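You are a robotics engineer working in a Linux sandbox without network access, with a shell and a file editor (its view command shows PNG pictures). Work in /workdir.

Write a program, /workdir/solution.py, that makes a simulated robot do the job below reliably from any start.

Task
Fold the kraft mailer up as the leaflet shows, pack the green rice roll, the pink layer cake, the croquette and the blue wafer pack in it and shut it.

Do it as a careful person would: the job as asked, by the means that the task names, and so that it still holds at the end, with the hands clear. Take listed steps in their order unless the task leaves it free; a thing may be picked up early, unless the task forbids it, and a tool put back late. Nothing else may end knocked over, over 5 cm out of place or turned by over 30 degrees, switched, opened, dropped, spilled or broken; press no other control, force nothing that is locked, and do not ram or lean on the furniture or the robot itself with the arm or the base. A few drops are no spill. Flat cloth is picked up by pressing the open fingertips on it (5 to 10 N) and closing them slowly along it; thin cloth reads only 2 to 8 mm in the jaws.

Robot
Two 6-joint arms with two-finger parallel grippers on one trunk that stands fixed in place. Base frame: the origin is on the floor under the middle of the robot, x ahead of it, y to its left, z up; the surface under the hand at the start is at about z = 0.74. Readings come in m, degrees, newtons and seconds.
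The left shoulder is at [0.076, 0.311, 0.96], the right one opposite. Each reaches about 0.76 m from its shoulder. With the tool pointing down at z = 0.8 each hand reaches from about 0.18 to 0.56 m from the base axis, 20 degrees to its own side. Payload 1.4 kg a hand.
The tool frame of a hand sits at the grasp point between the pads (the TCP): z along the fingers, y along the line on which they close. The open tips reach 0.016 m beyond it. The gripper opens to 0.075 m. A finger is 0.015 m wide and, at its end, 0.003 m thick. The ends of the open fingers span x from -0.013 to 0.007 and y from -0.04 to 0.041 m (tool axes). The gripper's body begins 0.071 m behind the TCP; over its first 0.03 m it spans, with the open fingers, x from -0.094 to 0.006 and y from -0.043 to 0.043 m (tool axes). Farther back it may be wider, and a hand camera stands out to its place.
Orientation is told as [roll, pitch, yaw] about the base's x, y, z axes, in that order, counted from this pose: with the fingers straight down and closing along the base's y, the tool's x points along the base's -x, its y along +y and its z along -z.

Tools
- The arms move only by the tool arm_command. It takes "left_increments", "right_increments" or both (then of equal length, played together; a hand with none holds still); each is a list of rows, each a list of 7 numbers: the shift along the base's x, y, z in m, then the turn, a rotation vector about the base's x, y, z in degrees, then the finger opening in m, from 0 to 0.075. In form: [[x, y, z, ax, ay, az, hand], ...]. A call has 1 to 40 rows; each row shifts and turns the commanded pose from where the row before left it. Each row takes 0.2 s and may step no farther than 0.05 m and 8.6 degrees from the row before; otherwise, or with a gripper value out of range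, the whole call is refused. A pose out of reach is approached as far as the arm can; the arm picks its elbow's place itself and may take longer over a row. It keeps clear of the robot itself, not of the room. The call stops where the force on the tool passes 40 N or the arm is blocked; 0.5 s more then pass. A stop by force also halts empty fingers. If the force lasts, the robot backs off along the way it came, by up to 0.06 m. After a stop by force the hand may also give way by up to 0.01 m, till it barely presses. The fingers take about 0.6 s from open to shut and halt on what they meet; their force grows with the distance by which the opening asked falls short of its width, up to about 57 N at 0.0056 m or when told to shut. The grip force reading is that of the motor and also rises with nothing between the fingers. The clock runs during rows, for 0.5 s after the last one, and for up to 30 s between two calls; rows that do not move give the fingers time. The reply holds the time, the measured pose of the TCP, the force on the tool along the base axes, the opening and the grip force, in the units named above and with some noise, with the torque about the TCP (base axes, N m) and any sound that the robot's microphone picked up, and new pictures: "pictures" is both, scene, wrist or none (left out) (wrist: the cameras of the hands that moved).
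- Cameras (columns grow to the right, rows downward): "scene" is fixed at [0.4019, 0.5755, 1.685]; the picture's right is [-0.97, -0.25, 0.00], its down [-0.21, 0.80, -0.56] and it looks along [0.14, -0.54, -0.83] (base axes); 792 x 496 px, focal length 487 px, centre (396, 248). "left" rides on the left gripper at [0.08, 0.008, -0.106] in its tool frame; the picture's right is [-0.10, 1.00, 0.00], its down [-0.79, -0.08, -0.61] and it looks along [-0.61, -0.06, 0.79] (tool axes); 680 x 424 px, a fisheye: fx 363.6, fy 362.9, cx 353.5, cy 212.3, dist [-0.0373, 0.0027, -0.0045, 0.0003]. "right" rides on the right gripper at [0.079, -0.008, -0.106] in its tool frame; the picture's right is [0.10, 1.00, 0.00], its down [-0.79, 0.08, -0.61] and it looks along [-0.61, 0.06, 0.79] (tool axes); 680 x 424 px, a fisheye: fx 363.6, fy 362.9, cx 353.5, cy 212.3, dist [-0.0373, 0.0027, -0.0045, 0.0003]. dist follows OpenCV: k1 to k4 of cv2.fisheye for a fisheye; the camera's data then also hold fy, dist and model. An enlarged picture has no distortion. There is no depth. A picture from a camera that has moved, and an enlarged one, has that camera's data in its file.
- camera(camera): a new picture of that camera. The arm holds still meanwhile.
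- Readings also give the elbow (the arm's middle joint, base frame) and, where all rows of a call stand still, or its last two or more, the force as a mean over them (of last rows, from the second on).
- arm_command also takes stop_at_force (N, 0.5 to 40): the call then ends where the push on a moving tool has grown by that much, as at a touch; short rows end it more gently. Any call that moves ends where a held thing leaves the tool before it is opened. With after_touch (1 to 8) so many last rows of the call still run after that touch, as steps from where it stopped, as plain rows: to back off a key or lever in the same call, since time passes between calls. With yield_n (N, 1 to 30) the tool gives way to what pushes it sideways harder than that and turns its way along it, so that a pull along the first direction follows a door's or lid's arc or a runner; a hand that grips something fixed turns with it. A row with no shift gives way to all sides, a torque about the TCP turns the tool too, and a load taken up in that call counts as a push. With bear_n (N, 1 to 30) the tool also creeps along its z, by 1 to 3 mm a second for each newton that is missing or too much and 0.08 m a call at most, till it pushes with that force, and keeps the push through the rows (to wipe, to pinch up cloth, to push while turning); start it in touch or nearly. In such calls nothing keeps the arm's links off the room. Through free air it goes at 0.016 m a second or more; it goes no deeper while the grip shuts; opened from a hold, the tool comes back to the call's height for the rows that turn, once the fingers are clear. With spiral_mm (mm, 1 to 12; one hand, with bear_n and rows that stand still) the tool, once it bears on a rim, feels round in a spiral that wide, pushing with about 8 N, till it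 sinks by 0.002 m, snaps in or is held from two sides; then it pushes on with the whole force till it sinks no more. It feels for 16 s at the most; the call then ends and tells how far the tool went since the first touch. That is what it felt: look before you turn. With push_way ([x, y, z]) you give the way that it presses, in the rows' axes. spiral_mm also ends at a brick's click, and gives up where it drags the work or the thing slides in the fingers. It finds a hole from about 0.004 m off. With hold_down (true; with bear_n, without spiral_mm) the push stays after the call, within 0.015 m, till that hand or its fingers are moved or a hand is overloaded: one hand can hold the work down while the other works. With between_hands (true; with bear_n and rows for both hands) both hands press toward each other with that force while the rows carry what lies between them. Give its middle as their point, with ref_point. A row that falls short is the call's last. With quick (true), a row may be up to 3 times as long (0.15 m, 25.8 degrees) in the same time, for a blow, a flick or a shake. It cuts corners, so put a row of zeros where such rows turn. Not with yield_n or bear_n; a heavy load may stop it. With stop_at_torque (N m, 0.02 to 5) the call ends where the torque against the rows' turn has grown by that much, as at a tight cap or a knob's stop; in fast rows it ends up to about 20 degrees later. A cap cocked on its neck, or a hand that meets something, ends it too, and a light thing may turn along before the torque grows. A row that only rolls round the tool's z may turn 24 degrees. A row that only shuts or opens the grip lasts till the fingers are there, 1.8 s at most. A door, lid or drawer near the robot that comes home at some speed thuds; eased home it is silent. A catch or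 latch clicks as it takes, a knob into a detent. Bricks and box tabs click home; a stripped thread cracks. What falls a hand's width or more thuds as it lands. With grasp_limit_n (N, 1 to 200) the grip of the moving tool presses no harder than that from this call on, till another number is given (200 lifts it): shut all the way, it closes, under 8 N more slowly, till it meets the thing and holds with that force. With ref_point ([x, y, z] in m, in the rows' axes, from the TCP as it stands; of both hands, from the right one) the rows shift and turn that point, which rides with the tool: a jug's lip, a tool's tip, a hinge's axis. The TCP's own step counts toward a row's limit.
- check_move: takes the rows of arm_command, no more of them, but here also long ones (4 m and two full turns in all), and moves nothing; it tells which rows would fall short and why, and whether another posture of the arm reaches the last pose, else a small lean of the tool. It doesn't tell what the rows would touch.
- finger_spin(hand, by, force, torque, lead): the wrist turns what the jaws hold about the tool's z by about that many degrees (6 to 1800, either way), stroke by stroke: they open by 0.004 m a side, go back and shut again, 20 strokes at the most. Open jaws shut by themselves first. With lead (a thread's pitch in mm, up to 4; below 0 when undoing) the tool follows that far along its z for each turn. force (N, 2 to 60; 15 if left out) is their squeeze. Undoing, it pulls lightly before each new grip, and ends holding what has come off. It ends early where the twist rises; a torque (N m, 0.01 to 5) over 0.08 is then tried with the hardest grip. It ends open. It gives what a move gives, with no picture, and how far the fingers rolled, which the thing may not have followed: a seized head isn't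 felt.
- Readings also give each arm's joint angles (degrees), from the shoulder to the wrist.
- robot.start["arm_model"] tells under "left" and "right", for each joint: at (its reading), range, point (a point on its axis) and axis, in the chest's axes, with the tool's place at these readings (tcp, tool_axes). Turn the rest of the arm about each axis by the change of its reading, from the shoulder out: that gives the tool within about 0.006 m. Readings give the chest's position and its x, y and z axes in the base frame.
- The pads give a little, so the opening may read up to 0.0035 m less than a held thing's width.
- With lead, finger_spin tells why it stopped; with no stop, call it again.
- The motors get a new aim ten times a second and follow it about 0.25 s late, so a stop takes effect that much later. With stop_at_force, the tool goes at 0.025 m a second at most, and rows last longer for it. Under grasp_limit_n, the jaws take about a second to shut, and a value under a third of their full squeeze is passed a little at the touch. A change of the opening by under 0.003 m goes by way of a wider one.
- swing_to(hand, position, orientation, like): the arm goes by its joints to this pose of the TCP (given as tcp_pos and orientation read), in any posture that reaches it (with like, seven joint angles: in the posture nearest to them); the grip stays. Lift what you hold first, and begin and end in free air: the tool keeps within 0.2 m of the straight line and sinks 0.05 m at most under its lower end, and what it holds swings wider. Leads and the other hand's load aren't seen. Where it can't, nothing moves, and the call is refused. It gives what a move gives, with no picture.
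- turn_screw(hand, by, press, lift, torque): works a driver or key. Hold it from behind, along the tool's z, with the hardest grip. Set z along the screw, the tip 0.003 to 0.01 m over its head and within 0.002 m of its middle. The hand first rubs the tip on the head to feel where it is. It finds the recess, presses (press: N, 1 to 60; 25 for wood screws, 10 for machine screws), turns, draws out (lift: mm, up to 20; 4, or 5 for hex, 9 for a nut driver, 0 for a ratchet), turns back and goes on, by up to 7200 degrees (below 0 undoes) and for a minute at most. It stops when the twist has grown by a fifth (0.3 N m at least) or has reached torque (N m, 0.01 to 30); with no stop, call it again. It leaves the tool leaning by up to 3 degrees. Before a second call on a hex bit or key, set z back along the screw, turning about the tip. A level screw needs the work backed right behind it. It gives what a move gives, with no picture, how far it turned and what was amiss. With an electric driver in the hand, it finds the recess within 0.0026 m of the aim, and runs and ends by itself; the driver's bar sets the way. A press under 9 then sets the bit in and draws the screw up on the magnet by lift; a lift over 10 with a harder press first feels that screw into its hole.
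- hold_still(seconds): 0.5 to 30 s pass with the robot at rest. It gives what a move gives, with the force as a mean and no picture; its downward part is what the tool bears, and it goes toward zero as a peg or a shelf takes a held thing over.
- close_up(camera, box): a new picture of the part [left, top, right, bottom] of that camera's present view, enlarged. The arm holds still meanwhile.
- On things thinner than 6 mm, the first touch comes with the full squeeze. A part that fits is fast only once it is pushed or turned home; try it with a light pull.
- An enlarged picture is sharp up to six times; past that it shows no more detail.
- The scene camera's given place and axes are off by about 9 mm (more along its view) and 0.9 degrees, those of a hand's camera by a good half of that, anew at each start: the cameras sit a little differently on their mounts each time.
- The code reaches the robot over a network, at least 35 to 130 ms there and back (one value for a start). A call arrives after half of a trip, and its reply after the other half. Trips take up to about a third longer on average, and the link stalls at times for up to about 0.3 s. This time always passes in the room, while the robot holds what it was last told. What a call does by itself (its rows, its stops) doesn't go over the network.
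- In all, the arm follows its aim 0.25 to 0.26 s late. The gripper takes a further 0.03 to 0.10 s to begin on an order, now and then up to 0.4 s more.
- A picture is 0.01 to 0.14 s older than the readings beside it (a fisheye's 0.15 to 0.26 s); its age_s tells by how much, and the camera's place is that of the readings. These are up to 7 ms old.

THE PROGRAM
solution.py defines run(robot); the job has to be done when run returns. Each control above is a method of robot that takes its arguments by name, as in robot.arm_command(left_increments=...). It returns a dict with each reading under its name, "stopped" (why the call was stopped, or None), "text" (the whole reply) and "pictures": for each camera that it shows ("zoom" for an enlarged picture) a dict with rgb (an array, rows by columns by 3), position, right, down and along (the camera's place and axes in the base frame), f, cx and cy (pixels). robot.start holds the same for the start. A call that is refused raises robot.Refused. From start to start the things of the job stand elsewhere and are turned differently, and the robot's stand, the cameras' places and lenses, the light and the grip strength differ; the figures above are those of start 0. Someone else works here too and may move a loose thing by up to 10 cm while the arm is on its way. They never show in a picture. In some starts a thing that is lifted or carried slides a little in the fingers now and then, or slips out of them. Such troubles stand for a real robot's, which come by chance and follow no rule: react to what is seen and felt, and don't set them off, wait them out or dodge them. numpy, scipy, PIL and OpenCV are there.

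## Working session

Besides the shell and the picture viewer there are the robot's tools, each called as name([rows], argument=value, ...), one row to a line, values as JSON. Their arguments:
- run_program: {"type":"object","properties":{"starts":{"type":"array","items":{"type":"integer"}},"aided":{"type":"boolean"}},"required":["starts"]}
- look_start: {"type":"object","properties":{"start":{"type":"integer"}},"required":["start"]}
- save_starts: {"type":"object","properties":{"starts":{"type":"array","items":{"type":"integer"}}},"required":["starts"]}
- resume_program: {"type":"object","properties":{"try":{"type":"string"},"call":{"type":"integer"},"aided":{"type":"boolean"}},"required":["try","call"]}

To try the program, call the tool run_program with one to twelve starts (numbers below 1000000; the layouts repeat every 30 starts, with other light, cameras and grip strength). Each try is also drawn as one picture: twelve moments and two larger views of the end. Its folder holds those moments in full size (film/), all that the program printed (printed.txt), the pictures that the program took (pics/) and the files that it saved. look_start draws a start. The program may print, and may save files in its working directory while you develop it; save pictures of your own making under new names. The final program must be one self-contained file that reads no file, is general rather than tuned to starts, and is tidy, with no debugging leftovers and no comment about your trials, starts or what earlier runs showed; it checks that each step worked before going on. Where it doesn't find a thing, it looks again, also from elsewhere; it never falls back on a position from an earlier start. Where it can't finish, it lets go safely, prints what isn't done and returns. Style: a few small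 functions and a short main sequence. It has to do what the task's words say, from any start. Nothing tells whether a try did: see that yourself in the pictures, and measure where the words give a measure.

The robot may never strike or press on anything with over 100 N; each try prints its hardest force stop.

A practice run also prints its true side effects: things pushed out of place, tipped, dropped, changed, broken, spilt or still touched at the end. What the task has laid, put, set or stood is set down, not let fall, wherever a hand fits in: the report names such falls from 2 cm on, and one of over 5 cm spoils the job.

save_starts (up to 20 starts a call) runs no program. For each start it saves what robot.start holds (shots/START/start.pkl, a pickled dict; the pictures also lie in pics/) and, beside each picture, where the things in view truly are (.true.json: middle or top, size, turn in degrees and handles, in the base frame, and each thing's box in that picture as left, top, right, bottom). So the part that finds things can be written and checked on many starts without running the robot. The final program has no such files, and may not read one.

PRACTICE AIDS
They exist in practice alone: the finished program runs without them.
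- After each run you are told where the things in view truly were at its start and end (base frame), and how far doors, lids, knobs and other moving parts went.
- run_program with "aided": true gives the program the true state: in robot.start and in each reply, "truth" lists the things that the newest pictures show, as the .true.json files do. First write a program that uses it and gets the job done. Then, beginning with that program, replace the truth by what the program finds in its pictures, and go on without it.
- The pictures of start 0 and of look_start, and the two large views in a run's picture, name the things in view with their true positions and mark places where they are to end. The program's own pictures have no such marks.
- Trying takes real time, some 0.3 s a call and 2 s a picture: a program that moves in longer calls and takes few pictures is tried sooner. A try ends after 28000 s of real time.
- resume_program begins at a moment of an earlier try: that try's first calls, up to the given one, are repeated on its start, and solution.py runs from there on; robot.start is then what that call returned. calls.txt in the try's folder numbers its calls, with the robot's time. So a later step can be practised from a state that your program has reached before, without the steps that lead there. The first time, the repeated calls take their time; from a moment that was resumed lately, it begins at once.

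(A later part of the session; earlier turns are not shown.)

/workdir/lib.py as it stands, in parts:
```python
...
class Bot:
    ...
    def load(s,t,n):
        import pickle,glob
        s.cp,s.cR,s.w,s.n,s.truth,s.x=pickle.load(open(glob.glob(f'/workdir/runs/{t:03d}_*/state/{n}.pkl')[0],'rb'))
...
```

```bash
cd /workdir; cat dev.py; cat tmp/ed.py; cat lg.sh ov.sh; cat tmp/clear.py
```

```text
"""loads the parts of the program into one namespace"""
import glob as _g
for _f in sorted(_g.glob('/workdir/src/*.py')):
    exec(compile(open(_f).read(),_f,'exec'),globals())
np.set_printoptions(precision=1,suppress=True,linewidth=220)
def tag(r,name,key=None):
    p=dict(r['pictures'][key or name],camera=name)
    if name in HANDS: p['q']=np.radians(r[name+'_joint angles'])[Chain.JOINTS]
    return p
def toolR(o): return Rotation.from_euler('xyz',o,degrees=True).as_matrix()@DOWN
def overlay(bel,pic,trace=True):
    im=pic['rgb'].copy(); cam,_=bel.camera(pic); card=bel.card()
    P,_,_=card.rim(); d=P-cam['position']; L=np.linalg.norm(d,axis=1)
    vis=card.hit(cam['position'],d/L[:,None])[1]>L-0.003
    for a in project(cam,P[vis&(d@cam['along']>0.02)]): cv2.circle(im,(int(a[0]),int(a[1])),1,(255,0,0),-1)
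    if trace and (getattr(bel,'trace',None) or {}).get(pic['camera']):
        for a,g in zip(*bel.trace[pic['camera']][1:]): cv2.circle(im,(int(a[0]),int(a[1])),1,(0,255,0) if g else (255,255,0),-1)
    return im
import pickle,os,time
from PIL import Image
class Proxy:
    """counts calls, keeps replies and the truth, saves the state for resuming"""
    def __init__(s,robot): s.r=robot; s.start=robot.start; s.n=0; s.truth={}; s.seen={}; s.Refused=robot.Refused; s.rig=None; s.note(robot.start)
    def note(s,r):
        if r.get('pictures') and r.get('truth'):
            s.seen={t['name'].replace('kraft mailer ',''):t for t in r['truth']}; s.truth.update(s.seen)
    def __getattr__(s,k):
        if k.startswith('__'): raise AttributeError(k)
        def f(**kw):
            r=getattr(s.r,k)(**kw); s.n+=1; s.note(r)
            os.makedirs('rec',exist_ok=True); pickle.dump(dict(r,call=k,kw=kw),open(f'rec/{s.n:04d}.pkl','wb'))
            odd=[l for l in r['text'].split('\n') if not l.startswith(('stops so far','clock','left_','right_','left joints','right joints','chest'))]
            if k not in('camera','close_up') and ([l for l in odd if not l.startswith('hardest press')] or r['stopped']): log('  !',s.n,(r['stopped'] or '')[:90],' | '.join(l for l in odd if not l.startswith(('hardest press','stopped in')))[:130])
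            return r
        return f
def checkpoint(rig,name=''):
    px=rig.robot; rig.robot=None; os.makedirs('ck',exist_ok=True)
    pickle.dump((rig,px.n,px.truth),open(f'ck/{px.n}.pkl','wb')); rig.robot=px
    if name: print('== ck',px.n,name,'t=%.0f'%rig.reply['clock'])
def begin(robot,resume=None):
    px=Proxy(robot)
    if resume:
        rig,px.n,px.truth=pickle.load(open(_g.glob(f'/workdir/runs/{resume[0]:03d}_*/ck/{resume[1]}.pkl')[0],'rb')); rig.robot=px
        return rig
    return Rig(px)
def short(n): return ''.join(w[0] for w in n.split())
TRUE={'front wall':'front','back wall':'back','lid':'lid','tuck flap':'tuck'}
for _s,_S in (('left','L'),('right','R')):
    for _a,_b in (('front ear','front ear'),('back ear','back ear'),('outer wall','outer'),('wall top','top'),('inner wall','inner'),('lid wing','wing')): TRUE[f'{_s} {_a}']=f'{_b} {_S}'
def ang(rig):
    s=rig.robot.seen; m=s.get('kraft mailer',{})
    print('    T',m.get('centre'),m.get('yaw'),m.get('tilt'),{TRUE[n]:t['now'] for n,t in s.items() if 'now' in t and abs(t['now'])>0.5})
def adopt(rig,place=False):
    """copy the true crease angles (and place) into the belief"""
    b=rig.belief
    for n,t in rig.robot.seen.items():
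        if 'now' in t: b.expect(TRUE[n],t['now'],0.3)
def hold(card,yaw,*tilts):
    """tool down with the camera towards azimuth yaw of the box frame, then tilted about box axes"""
    R=spin(UP,yaw-180)@DOWN
    for ax,d in tilts: R=spin({'u':[1,0,0],'v':[0,1,0],'z':UP}[ax],d)@R
    return card.axes@R
def say(rig,h,tag=''):
    H=rig.hands[h]; c=rig.belief.card(); p,R=H.pose()
    print(rig.robot.n,tag,h[0],'tip',c.local(p),'aim',c.local(H.aim[0]),'rot',np.degrees(rotvec(R@H.aim[1].T))@c.axes,'F',H.force@c.axes,'w %.1f'%(1000*H.opening),'MISS %.3f'%H.miss if getattr(H,'miss',0)>1e-3 else '')
def see(rig,cam,use=True):
    p=rig.picture(cam); rig.belief.trace=None
    if use=='truth': adopt(rig)
    n=rig.belief.update(p) if use else 0
    os.makedirs('ov',exist_ok=True); Image.fromarray(overlay(rig.belief,p)).save(f'ov/{rig.robot.n:04d}_{cam}.png'); checkpoint(rig)
    return p
def quickstart(robot):
    rig=begin(robot); b=rig.belief; m=rig.robot.truth['kraft mailer']
    b.x[54:57]=[*m['centre'][:2],np.radians(m['yaw'])]; b.loosen(1,0.3)
    b.update(dict(robot.start['pictures']['scene'],camera='scene'))
    rig.move({h:[(np.array([0.36,s*0.16,0.9]),spin(UP,-s*35)@DOWN,0.075)] for h,s in (('left',1),('right',-1))},rest=1)
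    for h in HANDS:
        p=rig.picture(h); H=rig.hands[h]
        print(h,b.calibrate_mount(p,H.tcp,H.tool,H.opening),b.update(p))
    return rig
def zoom(rig,h,side=0,half=30):
    H=rig.hands[h]; x=353.5+side*(H.opening/2+0.0016)/0.142*363+(-6 if h=='left' else 6); y=170
    return rig.robot.close_up(camera=h,box=[int(x-half*1.6),int(y-half),int(x+half*1.6),int(y+half)])
def retruth(rig,cam):
    """look, and put the card where the truth says (mm rounding only)"""
    see(rig,cam,False); adopt(rig); ang(rig)
def line(rig,h,*names,tag=''):
    H=rig.hands[h]; c=rig.belief.card(); p,R=H.pose(); s=rig.robot.seen; inv={v:k for k,v in TRUE.items()}; m=s.get('kraft mailer',{})
    print(rig.robot.n,tag,c.local(p),'F',(H.force@c.axes).round(),[s.get(inv[n],{}).get('now') for n in names],m.get('centre'),m.get('yaw'))
def reach(rig,h,tip,R):
    H=rig.hands[h]; q,m=H.chain.inverse(tip-TIP*R[:,2],R,H.aim_q); _,_,P,_=H.chain.forward(q)
    return 'miss %.3f q %s wrist-dist %.3f'%(m,np.degrees(q).round(),np.linalg.norm(P[3]-P[1]))
_move=Rig.move
def _ckmove(self,*a,**k):
    if isinstance(self.robot,Proxy) and hasattr(self,'reply'): checkpoint(self)
    return _move(self,*a,**k)
Rig.move=_ckmove
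_picture=Rig.picture
def _ckpicture(self,*a,**k):
    if isinstance(self.robot,Proxy) and hasattr(self,'reply'): checkpoint(self)
    return _picture(self,*a,**k)
Rig.picture=_ckpicture
def est(rig): c=rig.belief.card(); print('    E',c.origin[:2]*1000,round(c.yaw,1),{k:round(v) for k,v in c.angle.items() if abs(v)>2})
def park(rig,name): rig.travel({name:(np.array([0.36,SIDE[name]*0.25,0.95]),tool_axes(UP,SIDE[name]*LEFT),0.075)})

# ---- harness for whole runs
import traceback
def log(*a):
    with open('log.txt','a') as f: print(*a,file=f)
def state(rig):
    c=rig.belief.card(); s=rig.robot.seen; m=s.get('kraft mailer'); out=[]
    out.append('E(%.0f,%.0f,%.0f)'%(*c.origin[:2]*1000,c.yaw))
    if m: out.append('T-E(%.0f,%.0f,%.0f)'%(*(np.array(m['centre'][:2])-c.origin[:2])*1000,wrap(m['yaw']-c.yaw))+(' tilt%s'%m['tilt'] if m.get('tilt') else ''))
    T={TRUE[n]:t['now'] for n,t in s.items() if 'now' in t}; last=rig.__dict__.setdefault('last',{})
    for n in CREASES:
        t=T.get(n); e=c.angle[n]
        if t is not None and (abs(t-last.get(n,0))>2.5 or abs(t-e)>7): out.append('%s %.0f/%.0f'%(short(n) if ' ' in n else n,t,e)); last[n]=t
    return ' '.join(out)
_update=Belief.update
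CUR=[None]
def _logupdate(self,pictures,unsure=(),lost=False):
    self.trace={}; rig=CUR[0]
    if rig is not None:
        os.makedirs('bp',exist_ok=True); pickle.dump((self,pictures,unsure,rig.robot.truth),open(f'bp/{rig.robot.n:04d}.pkl','wb'))
    _update(self,pictures,unsure,lost)
    if rig is not None:
        a,b,j=self.overlap; ov='%.2f'%a+('>%.2f JUMP '%b+str({k:round(v) for k,v in zip(['x','y','yaw']+CREASES,j*([1000]*2+[57.3]*17)) if v}) if j.any() else '')
        os.makedirs('ov',exist_ok=True); ns=[]
        for p in pictures:
            t=self.trace.get(p['camera']); ns.append(p['camera'][0]+str(int(t[2].sum()) if t else 0))
            Image.fromarray(overlay(self,p)).save(f'ov/{rig.robot.n:04d}_{p["camera"]}.jpg',quality=88)
        log(rig.robot.n,*ns,ov,state(rig))
Belief.update=_logupdate
PEEK=[True]
def peek(rig,name,*more):
    if not PEEK[0]: return
    T={}
    if more and str(more[0]) in('back','rolled'):
        for h in HANDS: rig.picture(h); T.update(rig.robot.seen)
    p=rig.picture('scene'); H=rig.hands[name]; c=rig.belief.card(); rig.robot.seen={**T,**rig.robot.seen}
    if T: more=(*more[:-1],'B',T.get('back wall',{}).get('now'),'Fr',T.get('front wall',{}).get('now'),more[-1])
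    os.makedirs('ov',exist_ok=True); Image.fromarray(overlay(rig.belief,p,False)).save(f'ov/{rig.robot.n:04d}_peek.jpg',quality=88)
    log(rig.robot.n,'peek',state(rig),'| tip',c.local(H.pose()[0]).round(),'aim',c.local(H.aim[0]).round(),'F',(H.force@c.axes).round(),*more)
_steer=Hand.steer
def _logsteer(self,*a):
    r=_steer(self,*a)
    if self.miss>0.003 and CUR[0] is not None and getattr(self,'told_miss',None)!=CUR[0].robot.n:
        self.told_miss=CUR[0].robot.n; log('  MISS',CUR[0].robot.n,self.name,'%.3f'%self.miss,np.degrees(self.aim_q).round())
    return r
Hand.steer=_logsteer
def whole(robot,resume=None,last=None,peeks=True):
    """resume=(run,start,step name)"""
    PEEK[0]=peeks; names=[s.__name__ for s in STEPS]; first=0
    if resume:
        px=Proxy(robot); rig,px.n,px.truth=pickle.load(open(_g.glob(f'/workdir/runs/{resume[0]:03d}_start{resume[1]}/ck/{resume[2]}.pkl')[0],'rb')); rig.robot=px; first=names.index(resume[2])
    else: rig=begin(robot)
    CUR[0]=rig
    for step in STEPS[first:names.index(last)+1 if last else None]:
        px=rig.robot; rig.robot=None; os.makedirs('ck',exist_ok=True); pickle.dump((rig,px.n,px.truth),open(f'ck/{step.__name__}.pkl','wb')); rig.robot=px
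        log('==',step.__name__,px.n)
        try:
            e=attempt(rig,step)
            if e: log('FAILED',e); print('FAILED',step.__name__,e); return
        except Exception: log(traceback.format_exc()); print('ERROR',step.__name__,traceback.format_exc()[-300:]); return
    log('== end',rig.robot.n); print('DONE')
Rig.move=_move; Rig.picture=_picture
def pickonly(robot):
    """only find, coax and pick the snacks, and lay them on the blank"""
    global place,in_box
    rig=begin(robot); CUR[0]=rig
    look_round(rig)
    done=set()
    def place(rig,s):
        p=np.array([0.36+0.05*(s.slot[1]>0),SIDE[s.hand]*0.09,0.79]); R=tool_axes(UP,SIDE[s.hand]*LEFT)
        rig.travel({s.hand:(p,R,None)}); ok=holds(rig,s); log('HELD',s.name,ok,rig.hands[s.hand].opening)
        if ok: done.add(s.name)
        set_down(rig,s,p-UP*0.042)
    in_box=lambda rig,sight:False
    for tries in range(4):
        for s in SNACKS:
            if s.name not in done:
                try: pack_one(rig,s,tries)
                except Failed as e: log('RETRY',e)
    log('== end',rig.robot.n,len(done)); print('DONE',len(done))
def sub(f,a,b,n=1):
    f='/workdir/'+('src/' if f[1]=='_' else '')+f; s=open(f).read(); assert s.count(a)>=1,(f,a); open(f,'w').write(s.replace(a,b) if n==0 else s.replace(a,b,n))
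def between(f,a,b,new):
    """replace from the start of a up to (not including) b"""
    f='/workdir/'+('src/' if f[1]=='_' else '')+f; s=open(f).read(); i=s.index(a); j=s.index(b,i) if b else len(s); open(f,'w').write(s[:i]+new+s[j:])
#!/bin/bash
# lg.sh RUN_START [from-step] [lines]
sed -n "/^== ${2:-lay_out}/,\$p" /workdir/runs/$1/log.txt | grep -v '^  File\|^    \|^Traceback\|^$' | cut -c1-${4:-190} | head -n ${3:-60}
#!/bin/bash
for f in /workdir/runs/$1*/log.txt; do echo $(basename $(dirname $f)) $(grep -E '^==' $f | tail -1) ; grep -E '^RETRY|^FAILED|Error' $f | cut -c1-120 | uniq -c | sed 's/^/   /'; done
import sys,pickle,glob,re,numpy as np
sys.path.insert(0,'/workdir')
from dev import *
from scipy.spatial import cKDTree
def box(x,y,z,s=0.006):
    g=np.stack(np.meshgrid(*[np.linspace(a,b,2+int((b-a)/s)) for a,b in (x,y,z)],indexing='ij'),-1).reshape(-1,3)
    m=np.zeros(len(g),bool)
    for k,(a,b) in enumerate((x,y,z)): m|=np.isclose(g[:,k],a)|np.isclose(g[:,k],b)
    return g[m]
BODY=np.vstack([box((-0.094,0.006),(-0.043,0.043),(-0.101,-0.071)),box((-0.08,-0.008),(-0.036,0.036),(-0.2,-0.101)),box((0.062,0.1),(-0.022,0.022),(-0.13,-0.09))])
def fingers(w):
    out=[]
    for s in(-1,1):
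        for z in np.linspace(0.016,-0.071,16):
            t=(0.016-z)/0.087
            for x in np.linspace(-0.009-0.04*t,0.006,4):
                for y in (w/2,w/2+0.003+0.012*t): out.append((x,s*y,z))
    return np.array(out)
def cloud(p,R,w): return p+np.vstack([BODY,fingers(w)])@R.T
def gap(a,b): return cKDTree(a).query(b)[0].min()
if __name__=='__main__':
    for run in sys.argv[1:]:
        steps=[(int(m[2]),m[1]) for m in re.finditer(r'== (\w+) (\d+)',open(f'/workdir/runs/{run}/log.txt').read())]
        best={}
        for f in sorted(glob.glob(f'/workdir/runs/{run}/rec/*.pkl')):
            n=int(f[-8:-4]); r=pickle.load(open(f,'rb'))
            if r['call']=='camera': continue
            g=gap(*[cloud(np.array(r[h+'_tcp_pos']),toolR(r[h+'_orientation']),r[h+'_gripper_width']) for h in HANDS])
            st=[s for k,s in steps if k<n][-1]
            if g<best.get(st,(1,))[0]: best[st]=(g,n,bool(r['stopped']))
        print(run,' '.join('%s %.0f@%d%s'%(s,1000*g,n,'!'*x) for s,(g,n,x) in best.items() if g<0.07))
```

```bash
cd /workdir; ./lg.sh 097_start52 right_wing 24 200; echo; ./lg.sh 097_start59 right_wing 18 200; echo; ./lg.sh 097_start55 right_wing 20 200; cat rr.py | head -30
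```

```text
== right_wing 421
424 l167 r189 0.85 E(450,-14,-84) T-E(1,7,1)
427 l101 0.68 E(451,-13,-84) T-E(0,6,1)
take left lid [ 2.1 -0.2  1.6]
431 r195 0.89 E(452,-13,-84) T-E(2,6,1)
  MISS 431 right 0.013 [  3.  44.  56.  88.  68. -18.]
  MISS 432 right 0.012 [-4. 79. 22. 88. 36. 74.]
== left_wing 436
438 l99 0.40 E(461,-7,-82) T-E(-6,10,-4) wR 172/172
442 peek E(461,-7,-82) T-E(-7,11,-4) wL 111/102 | tip [-80.  20. 134.] aim [-80.  16. 133.] F [-2. -1. -1.]
== tuck_in 444
448 l199 r124 0.98 E(465,-2,-87) T-E(2,12,2) tilt3 lid 41/43 wL 88/88
468 peek E(465,-2,-87) T-E(8,9,1) tilt2 lid 47/46 tuck 105/114 | tip [ -6. -41. 109.] aim [ -5. -39. 109.] F [-1. -2.  1.] [ 0.  -1.7  1.3]
471 peek E(465,-2,-87) T-E(8,9,2) tilt2 lid 53/52 tuck 104/113 | tip [ -6. -44.  99.] aim [ -5. -44.  99.] F [ 1. -1.  0.] [ 0.  -1.8  1.4]
474 peek E(465,-2,-87) T-E(8,8,2) tilt1 lid 59/58 tuck 104/111 | tip [ -6. -46.  92.] aim [ -5. -48.  89.] F [-1. -1.  1.] [ 0.  -1.1  1.1]
477 peek E(465,-2,-87) T-E(9,8,2) tilt2 | tip [ -6. -51.  79.] aim [ -5. -52.  78.] F [-1. -2.  2.] [ 0.  -0.8  0.9]
482 peek E(465,-2,-87) T-E(13,10,1) tilt7 front 84/90 lid 70/72 tuck 89/103 | tip [ -5. -61.  60.] aim [ -5. -56.  63.] F [ 2. -2.  0.] [ 0.  -2.5  3.7]
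== shut_lid 483
486 l82 0.97 E(467,-0,-87) T-E(10,9,2) tilt8 back 84/90 tuck 88/100
490 peek E(467,-0,-87) T-E(3,4,-1) lid 74/68 tuck 60/100 wR 118/172 | tip [-17. -10.  92.] aim [-15. -11.  93.] F [1. 3. 2.]
494 r48 0.80 E(449,-14,-82) T-E(-0,-9,-13) lid 62/68 tuck 60/98 wR 103/100
498 peek E(449,-14,-82) T-E(-9,-19,-11) lid 94/90 tuck 13/88 | tip [-21. -17.  54.] aim [-15. -17.  65.] F [0. 2. 6.]
504 l92 r80 s137 0.46>0.51 JUMP {'x': -8, 'y': -15, 'yaw': -9} E(439,-40,-93) T-E(1,7,-0) front 84/91 lid 64/91 tuck 31/86
== end 504

== right_wing 410
413 l132 r192 0.69 E(442,9,-91) T-E(-2,-3,-0) wL 16/3
416 l125 0.93 E(442,10,-90) T-E(-2,-4,-1) wL 16/4
take left lid [ 3.2 -0.9  0.7]
420 r168 0.77 E(444,9,-90) T-E(-3,-3,0) wL 6/3
== left_wing 425
427 l174 0.81 E(447,17,-90) T-E(-6,0,-3) wL 12/7 wR 172/172
431 peek E(447,17,-90) T-E(-6,1,-3) wL 109/102 | tip [-79.  20. 135.] aim [-80.  19. 134.] F [-0.  1. -0.]
== tuck_in 433
437 l175 r78 0.99 E(445,19,-93) T-E(-1,0,0) tilt2 lid 45/44 wL 88/88
458 peek E(445,19,-93) T-E(6,-5,-2) lid 48/46 tuck 96/114 | tip [ -4. -42. 109.] aim [ -5. -41. 108.] F [-1. -5.  1.] [ 0.  -1.7  1.8]
461 peek E(445,19,-93) T-E(6,-5,-2) lid 54/52 tuck 96/113 | tip [ -5. -45.  99.] aim [ -5. -45.  97.] F [ 1. -0.  1.] [ 0.  -1.4  1.9]
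464 peek E(445,19,-93) T-E(5,-5,-2) lid 60/58 tuck 94/111 | tip [ -6. -50.  89.] aim [ -5. -50.  87.] F [-1. -1.  1.] [ 0.  -1.   2.1]
467 peek E(445,19,-93) T-E(5,-6,-2) lid 65/64 tuck 92/108 | tip [ -5. -53.  78.] aim [ -5. -53.  76.] F [ 0. -1.  2.] [ 0.  -0.5  2. ]
  MISS 467 right 0.008 [ 16.  54. 138. -88.  51.  93.]
470 peek E(445,19,-93) T-E(5,-6,-2) lid 73/72 tuck 87/103 | tip [ -5. -57.  63.] aim [ -5. -57.  61.] F [-2. -3.  2.] [0. 0. 2.]
  MISS 470 right 0.008 [ 16.  54. 138. -88.  51.  93.]
== shut_lid 471

== right_wing 394
397 l149 r183 0.93 E(432,-78,-91) T-E(1,-10,-1)
400 l116 0.65 E(433,-75,-89) T-E(0,-13,-3)
take left lid [3.6 1.3 0.8]
404 r183 0.94 E(434,-77,-89) T-E(-1,-12,-3)
  MISS 404 right 0.009 [ -6.  39.  63.  88.  70. -28.]
== left_wing 409
411 l142 0.51 E(435,-72,-89) T-E(-2,-7,-5) lid -4/-1 wR 172/172
415 peek E(435,-72,-89) T-E(-4,-5,-4) wL 112/102 | tip [-83.  32. 136.] aim [-80.  25. 136.] F [-2. -3. -0.]
== tuck_in 417
421 l159 r134 0.96 E(438,-66,-92) T-E(-3,-10,-1) tilt3 lid 41/44 wL 88/88
441 peek E(438,-66,-92) T-E(4,-15,-2) tilt1 lid 45/46 tuck 108/114 | tip [ -6. -37. 112.] aim [ -5. -34. 113.] F [-1. -2.  1.] [ 0.  -1.4  1.2]
444 peek E(438,-66,-92) T-E(4,-16,-2) tilt1 lid 51/52 | tip [ -6. -38. 104.] aim [ -5. -40. 103.] F [ 0. -2.  2.] [ 0.  -1.3  1. ]
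447 peek E(438,-66,-92) T-E(4,-16,-2) tilt1 lid 57/58 | tip [ -7. -43.  94.] aim [ -5. -44.  93.] F [-1. -2.  2.] [ 0.  -0.9  0.7]
450 peek E(438,-66,-92) T-E(4,-16,-2) tilt1 lid 64/64 tuck 104/108 | tip [ -7. -48.  82.] aim [ -5. -49.  82.] F [-0.  0.  1.] [ 0.  -0.8  0.6]
453 peek E(438,-66,-92) T-E(4,-17,-2) tilt1 lid 72/72 tuck 99/103 | tip [ -6. -53.  67.] aim [ -5. -54.  67.] F [ 0. -1.  1.] [ 0.  -0.8  0.3]
== shut_lid 454
457 l127 0.99 E(438,-69,-90) T-E(2,-14,-3) tilt1
461 peek E(438,-69,-90) T-E(1,-15,-3) wR 137/172 | tip [-17. -11.  85.] aim [-15. -10.  88.] F [-0.  1.  2.]
465 r111 0.96 E(439,-73,-92) T-E(-0,-11,-1) wR 103/100
import pickle,glob,sys,numpy as np
np.set_printoptions(precision=1,suppress=True,linewidth=220)
run,h,a,b=sys.argv[1],sys.argv[2],int(sys.argv[3]),int(sys.argv[4])
d=sorted(glob.glob('runs/*'))[-1] if run=='last' else sorted(glob.glob(f'runs/{int(run):03d}_*'))[-1] if run.isdigit() else 'runs/'+run
for n in range(a,b+1):
    try: r=pickle.load(open(f'{d}/rec/{n:04d}.pkl','rb'))
    except FileNotFoundError: continue
    if r['call']=='camera':
        print(n,'cam',r['kw']['camera'],[(t['name'][:8],t.get('centre'),t.get('yaw')) for t in r.get('truth',[]) if len(sys.argv)>5 and any(w in t['name'] for w in sys.argv[5].split(','))]); continue
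    odd=[l for l in r['text'].split('\n') if not l.startswith(('stops so far','clock','left_','right_','left joints','right joints','chest'))]
    print(n,r['clock'],{k[0]:len(v) for k,v in r['kw'].items() if 'incr' in k},np.array(r[h+'_tcp_pos'])*1000,'F',r[h+'_wrist_force'],'w',r[h+'_gripper_width'],r[h+'_grip_force'],r['stopped'] or '',odd or '')
```

```bash
cd /workdir; ./lg.sh 097_start57 first_side 16 210; python rr.py 097_start57 right 208 213 | cut -c1-200;  python rr.py 097_start57 left 208 213 | cut -c1-150; for s in 51 55 34 53 52 59 30 35 47; do grep -A1 'rolled' runs/097_start$s/log.txt | grep rolled | head -1 | sed 's/.*|//' ; done
```

```text
== first_side 182
185 r99 0.98 E(413,-117,-100) T-E(-5,-2,-0) beR 101/88
take right back ear R [ 1.6  0.1 -1.4]
192 l154 0.99 E(411,-113,-100) T-E(-3,-6,-0) tilt1 back 92/93 beR 89/90
201 peek E(411,-113,-100) T-E(-4,-7,1) tilt1 back 89/88 oL 9/1 tL 7/-2 iL 6/-0 | tip [-199.  -15.    9.] aim [-196.  -15.   12.] F [-1.  1.  0.] back B 89.4 Fr None 88.5
207 peek E(411,-113,-100) T-E(-9,-10,4) oL 87/1 tL 89/-2 iL 10/-0 beR 93/90 | tip [-67. -14.  49.] aim [-65. -15.  52.] F [1. 1. 2.] back B None Fr None 90
212 peek E(411,-113,-100) T-E(-4,-9,1) feL 90/93 oL 89/1 tL 80/-2 iL 92/-0 beR 90/90 | tip [-80. -10.  21.] aim [-89. -15.  13.] F [ 2.  4. -1.] B 91.2 Fr 90.3 rolled
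  ! 213 stopped in row 1 (right hand): the force on the tool passed its limit at 40 N (the reading 
RETRY first_side a hand was stopped on its way
223 l121 r102 s133 0.50 E(412,-119,-100) T-E(-4,-3,-0) tL 79/-2
226 r71 0.96 E(413,-118,-99) T-E(-5,-4,-1)
take right back ear R [ 2.7  0.8 -0.1]
232 l88 -0.07>0.91 JUMP {'x': -15, 'y': -123, 'yaw': 2} E(394,-241,-96) T-E(12,122,-2) iL 100/0
241 peek E(394,-241,-96) T-E(-4,111,10) tilt4 beL 90/101 oL 90/2 tL 80/-2 iL 100/0 beR 105/90 oR 4/1 | tip [-203.  -20.    1.] aim [-196.  -15.   12.] F [-1. -1. -2.] back B 89.6 Fr 88.2 88.5
  ! 242  left hand out of reach, approached as far as the arm can: row 12 (row 12: the arm would meet the other arm; short by 0.009 m and 0
  ! 243  left hand out of reach, approached as far as the arm can: row 7 (row 7: the arm would meet the other arm; short by 0.01 m and 2.0 
208 360.4 {'l': 6} [ 407.8 -211.8  780.8] F [0.2, -1.2, 4.8] w 0.0012 56.0  
209 361.5 {} [ 407.8 -211.8  780.8] F [0.3, -1.0, 4.9] w 0.0012 55.8  
210 cam left []
211 cam right []
212 cam scene []
213 362.9 {'l': 3} [ 410.4 -212.1  782.8] F [-2.5, -1.5, 2.9] w 0.0012 56.4 stopped in row 1 (right hand): the force on the tool passed its limit at 40 N (the readings are from after the stop); the co
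208 360.4 {'l': 6} [402.5 -37.5 777.8] F [-3.0, 2.4, 1.4] w 0.0146 11.7  
209 361.5 {} [403.4 -36.  778. ] F [3.5, -2.7, -1.1] w 0.0136 0.3  
210 cam left []
211 cam right []
212 cam scene []
213 362.9 {'l': 3} [406.2 -32.1 778.6] F [1.7, -1.8, -2.6] w 0.0058 29.8 stopped in row 1 (right hand): the force on the tool passed its limit at 40 N
 tip [-82. -12.  15.] aim [-89. -15.  13.] F [2. 2. 1.] B 91.2 Fr 91.2 rolled
 tip [-78.  -9.  20.] aim [-89. -15.  13.] F [-2. -3.  2.] B 91.0 Fr 90.3 rolled
 tip [-83.  -9.  16.] aim [-89. -15.  13.] F [2. 2. 2.] B 91.1 Fr 90.2 rolled
 tip [-79.  -9.  17.] aim [-89. -15.  13.] F [1. 2. 1.] B 91.0 Fr 90.5 rolled
 tip [ 79. -11.  18.] aim [ 89. -15.  13.] F [ 1. -2.  1.] B 91.3 Fr 91.2 rolled
 tip [-85. -10.  15.] aim [-89. -15.  13.] F [1. 1. 0.] B 91.2 Fr 90.9 rolled
 tip [ 80. -10.  19.] aim [ 89. -15.  13.] F [-0. -0.  3.] B 91.2 Fr 90.0 rolled
 tip [-79. -11.  18.] aim [-89. -15.  13.] F [-2. -2.  2.] B 91.2 Fr 88.8 rolled
 tip [-84. -11.  17.] aim [-89. -15.  13.] F [-1.  0.  1.] B 91.2 Fr 90.6 rolled
```

```bash
cd /workdir; cat reach.py | head -50; python - <<'E'
import pickle
r=pickle.load(open('runs/097_start57/rec/0213.pkl','rb')); print([l for l in r['text'].split('\n') if l.startswith('heard')])
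import json,glob
f=glob.glob('shots/25/pics/*scene*.true.json')[0]
for t in json.load(open(f)): 
    if 'mailer' not in t['name']: print({k:v for k,v in t.items() if k in('name','centre','yaw','size')})
E
```

```text
"""kinematic dry run of the steps at a given room"""
import dev,sys
from dev import *
start=pickle.load(open('/workdir/shots/0/start.pkl','rb'))
class Fake:
    Refused=KeyError; start=start; seen={}; n=0
    def reply(s):
        r={'text':'heard: click, click','stopped':None}
        for h,H in s.rig.hands.items():
            q=H.chain.inverse(*H.told,H.aim_q)[0]; full=np.zeros(7); full[Chain.JOINTS]=np.degrees(q)
            r.update({h+'_joint angles':full,h+'_tcp_pos':H.told[0],h+'_orientation':Rotation.from_matrix(H.told[1]@DOWN).as_euler('xyz',degrees=True),h+'_wrist_force':np.zeros(3),h+'_grip_force':20,h+'_gripper_width':max(H.told_opening,s.w)})
        return r
    def arm_command(s,**k): return s.reply()
    def hold_still(s,**k): return s.reply()
dev.log=lambda *a:None; dev.peek=lambda *a:None
Rig.look=lambda s,*a,**k:s.belief.card(); Rig.picture=lambda s,c:None; Belief.update=lambda *a:None; Snack.find=lambda *a:None
sys.path.insert(0,'/workdir/tmp'); from clear import cloud,gap
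G={}; _plan=Rig.plan
def plan(self,*a):
    r=_plan(self,*a); g=gap(*[cloud(H.aim[0]-TIP*H.aim[1][:,2],H.aim[1],H.told_opening) for H in self.hands.values()]); G[NOW[0]]=min(G.get(NOW[0],1),g)
    if CARDCHECK:
        c=self.belief.card(); P=np.einsum('nij,nj->ni',c.R[DP],DENSE)+c.t[DP]; T=cKDTree(P)
        for h in a[0]:
            H=self.hands[h]; B=H.aim[0]-TIP*H.aim[1][:,2]+BODY@H.aim[1].T; d,i=T.query(B); j=d.argmin(); key=(NOW[0],h[0],NAMES[DP[i[j]]])
            if d[j]<C.get(key,(0.009,))[0]: C[key]=(d[j],(1000*BODY[j]).round().astype(int).tolist(),c.local(H.aim[0]).round().astype(int).tolist())
            if B[:,2].min()-TABLE<C.get((NOW[0],h[0],'table'),(0.02,))[0]: C[NOW[0],h[0],'table']=(B[:,2].min()-TABLE,(1000*BODY[B[:,2].argmin()]).round().astype(int).tolist(),c.local(H.aim[0]).round().astype(int).tolist())
    return r
from clear import BODY,cKDTree
_i=np.argwhere(PANEL_MAP[::8,::8]>=0); DP=PANEL_MAP[::8,::8][_i[:,0],_i[:,1]]; DENSE=np.c_[_i[:,1]*4-300,_i[:,0]*4-300,0*_i[:,0]]/1000; C={}; CARDCHECK=len(sys.argv)>2
Rig.plan=plan
W={}; Hand.STIFFNESS=Hand.STIFFNESS*1e6
def st(self,*a):
    r=dev._steer(self,*a); P=self.chain.forward(self.aim_q)[2]; d=np.linalg.norm(P[3]-P[1]); w=W.setdefault((NOW[0],self.name[0]),[0,0,None])
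    if self.miss>w[0]: w[0]=self.miss; w[2]=np.degrees(self.aim_q).round().astype(int).tolist()
    w[1]=max(w[1],d); return r
Hand.steer=st; NOW=['']
_exp=Belief.expect
Belief.expect=lambda s,c,a,g:_exp(s,c,{('front',25):42}.get((c,a),a),g)
def dry(room,edge=0.26,last=None):
    W.clear(); G.clear(); f=Fake(); f.w=0.006; rig=Rig(f); f.rig=rig; rig.room=room
    x,y,b=rig.station(0.245,0.38); side=1 if y>-0.031 else -1; rig.lid_hand,rig.front_hand=HANDS[::side]; b=90*side-90; c=Card(np.r_[0,0,np.radians(b),np.zeros(16)])
    rig.belief.x[54:57]=[*(np.array([max(x,edge+0.1),y-0.03*side])-c.at(*HUB,0)[:2]),np.radians(b)]
    NOW[0]='pre'; rig.park(*HANDS)
    for step in STEPS[2:]:
        NOW[0]=step.__name__
        if step.__name__=='pack':
            for s in SNACKS:
                NOW[0]='place '+s.name[:5]; f.w=0.028; rig.move({s.hand:[(np.array([0.4,SIDE[s.hand]*0.35,0.82]),tool_axes(UP,-AHEAD),0.0)]}); place(rig,s); f.w=0.006; rig.park(s.hand)
        else:
            try: step(rig)
[]Traceback (most recent call last):
  File "<stdin>", line 6, in <module>
TypeError: string indices must be integers, not 'str'
```

```bash
cd /workdir; python - <<'E'
import json,glob
f=glob.glob('shots/25/pics/*scene*.true.json')[0]
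j=json.load(open(f)); print(j.keys())
for t in j['things']: 
    if 'mailer' not in t['name']: print({k:v for k,v in t.items() if k in('name','centre','yaw','size')})
E
tail -8 reach.py; grep -h "^table" runs/097*/log.txt
```

```text
dict_keys(['time_s', 'things'])
{'name': 'green rice roll', 'centre': [0.517, 0.177, 0.754], 'size': [0.066, 0.028, 0.021], 'yaw': 75.0}
{'name': 'pink layer cake', 'centre': [0.442, 0.203, 0.754], 'size': [0.054, 0.032, 0.02], 'yaw': 66.0}
{'name': 'croquette', 'centre': [0.345, -0.514, 0.754], 'size': [0.066, 0.027, 0.021], 'yaw': -125.0}
{'name': 'blue wafer pack', 'centre': [0.413, -0.557, 0.753], 'size': [0.061, 0.032, 0.018], 'yaw': -116.0}
{'name': 'snack tray', 'centre': [0.379, -0.535, 0.745], 'size': [0.15, 0.2, 0.011], 'yaw': -122.0}
{'name': 'snack tray', 'centre': [0.48, 0.19, 0.745], 'size': [0.15, 0.2, 0.011], 'yaw': 71.0}
    print('room',room,'y %.2f %.2f %.2f'%(y,rig.station(0.25,0.42)[1],rig.station(0.17,0.42)[1]),'edge',edge)
    print('    gaps',{k:round(1000*g) for k,g in G.items() if g<0.06})
    for k,w in C.items(): print('    card',k,round(1000*w[0]),*w[1:])
    C.clear()
    for k,w in W.items():
        if w[0]>0.004 or w[1]>0.497: print('   ',k,'%.3f %.3f'%tuple(w[:2]),w[2] if w[0]>0.004 else '')
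if __name__=='__main__':
    for room in eval(sys.argv[1]): dry(room[:2],*room[2:])
table 0.316 [-0.258, 0.304] 0.0 1
table 0.212 [-0.4, 0.168] -0.077 -1
table 0.208 [-0.4, 0.16] -0.085 -1
table 0.312 [-0.343, 0.158] -0.087 -1
table 0.308 [-0.314, 0.325] 0.0 -1
table 0.308 [-0.225, 0.3] 0.02 1
table 0.316 [-0.4, 0.199] -0.046 -1
table 0.16 [-0.4, 0.096] -0.149 -1
table 0.168 [-0.385, 0.137] -0.108 -1
table 0.212 [-0.318, 0.269] 0.0 -1
```

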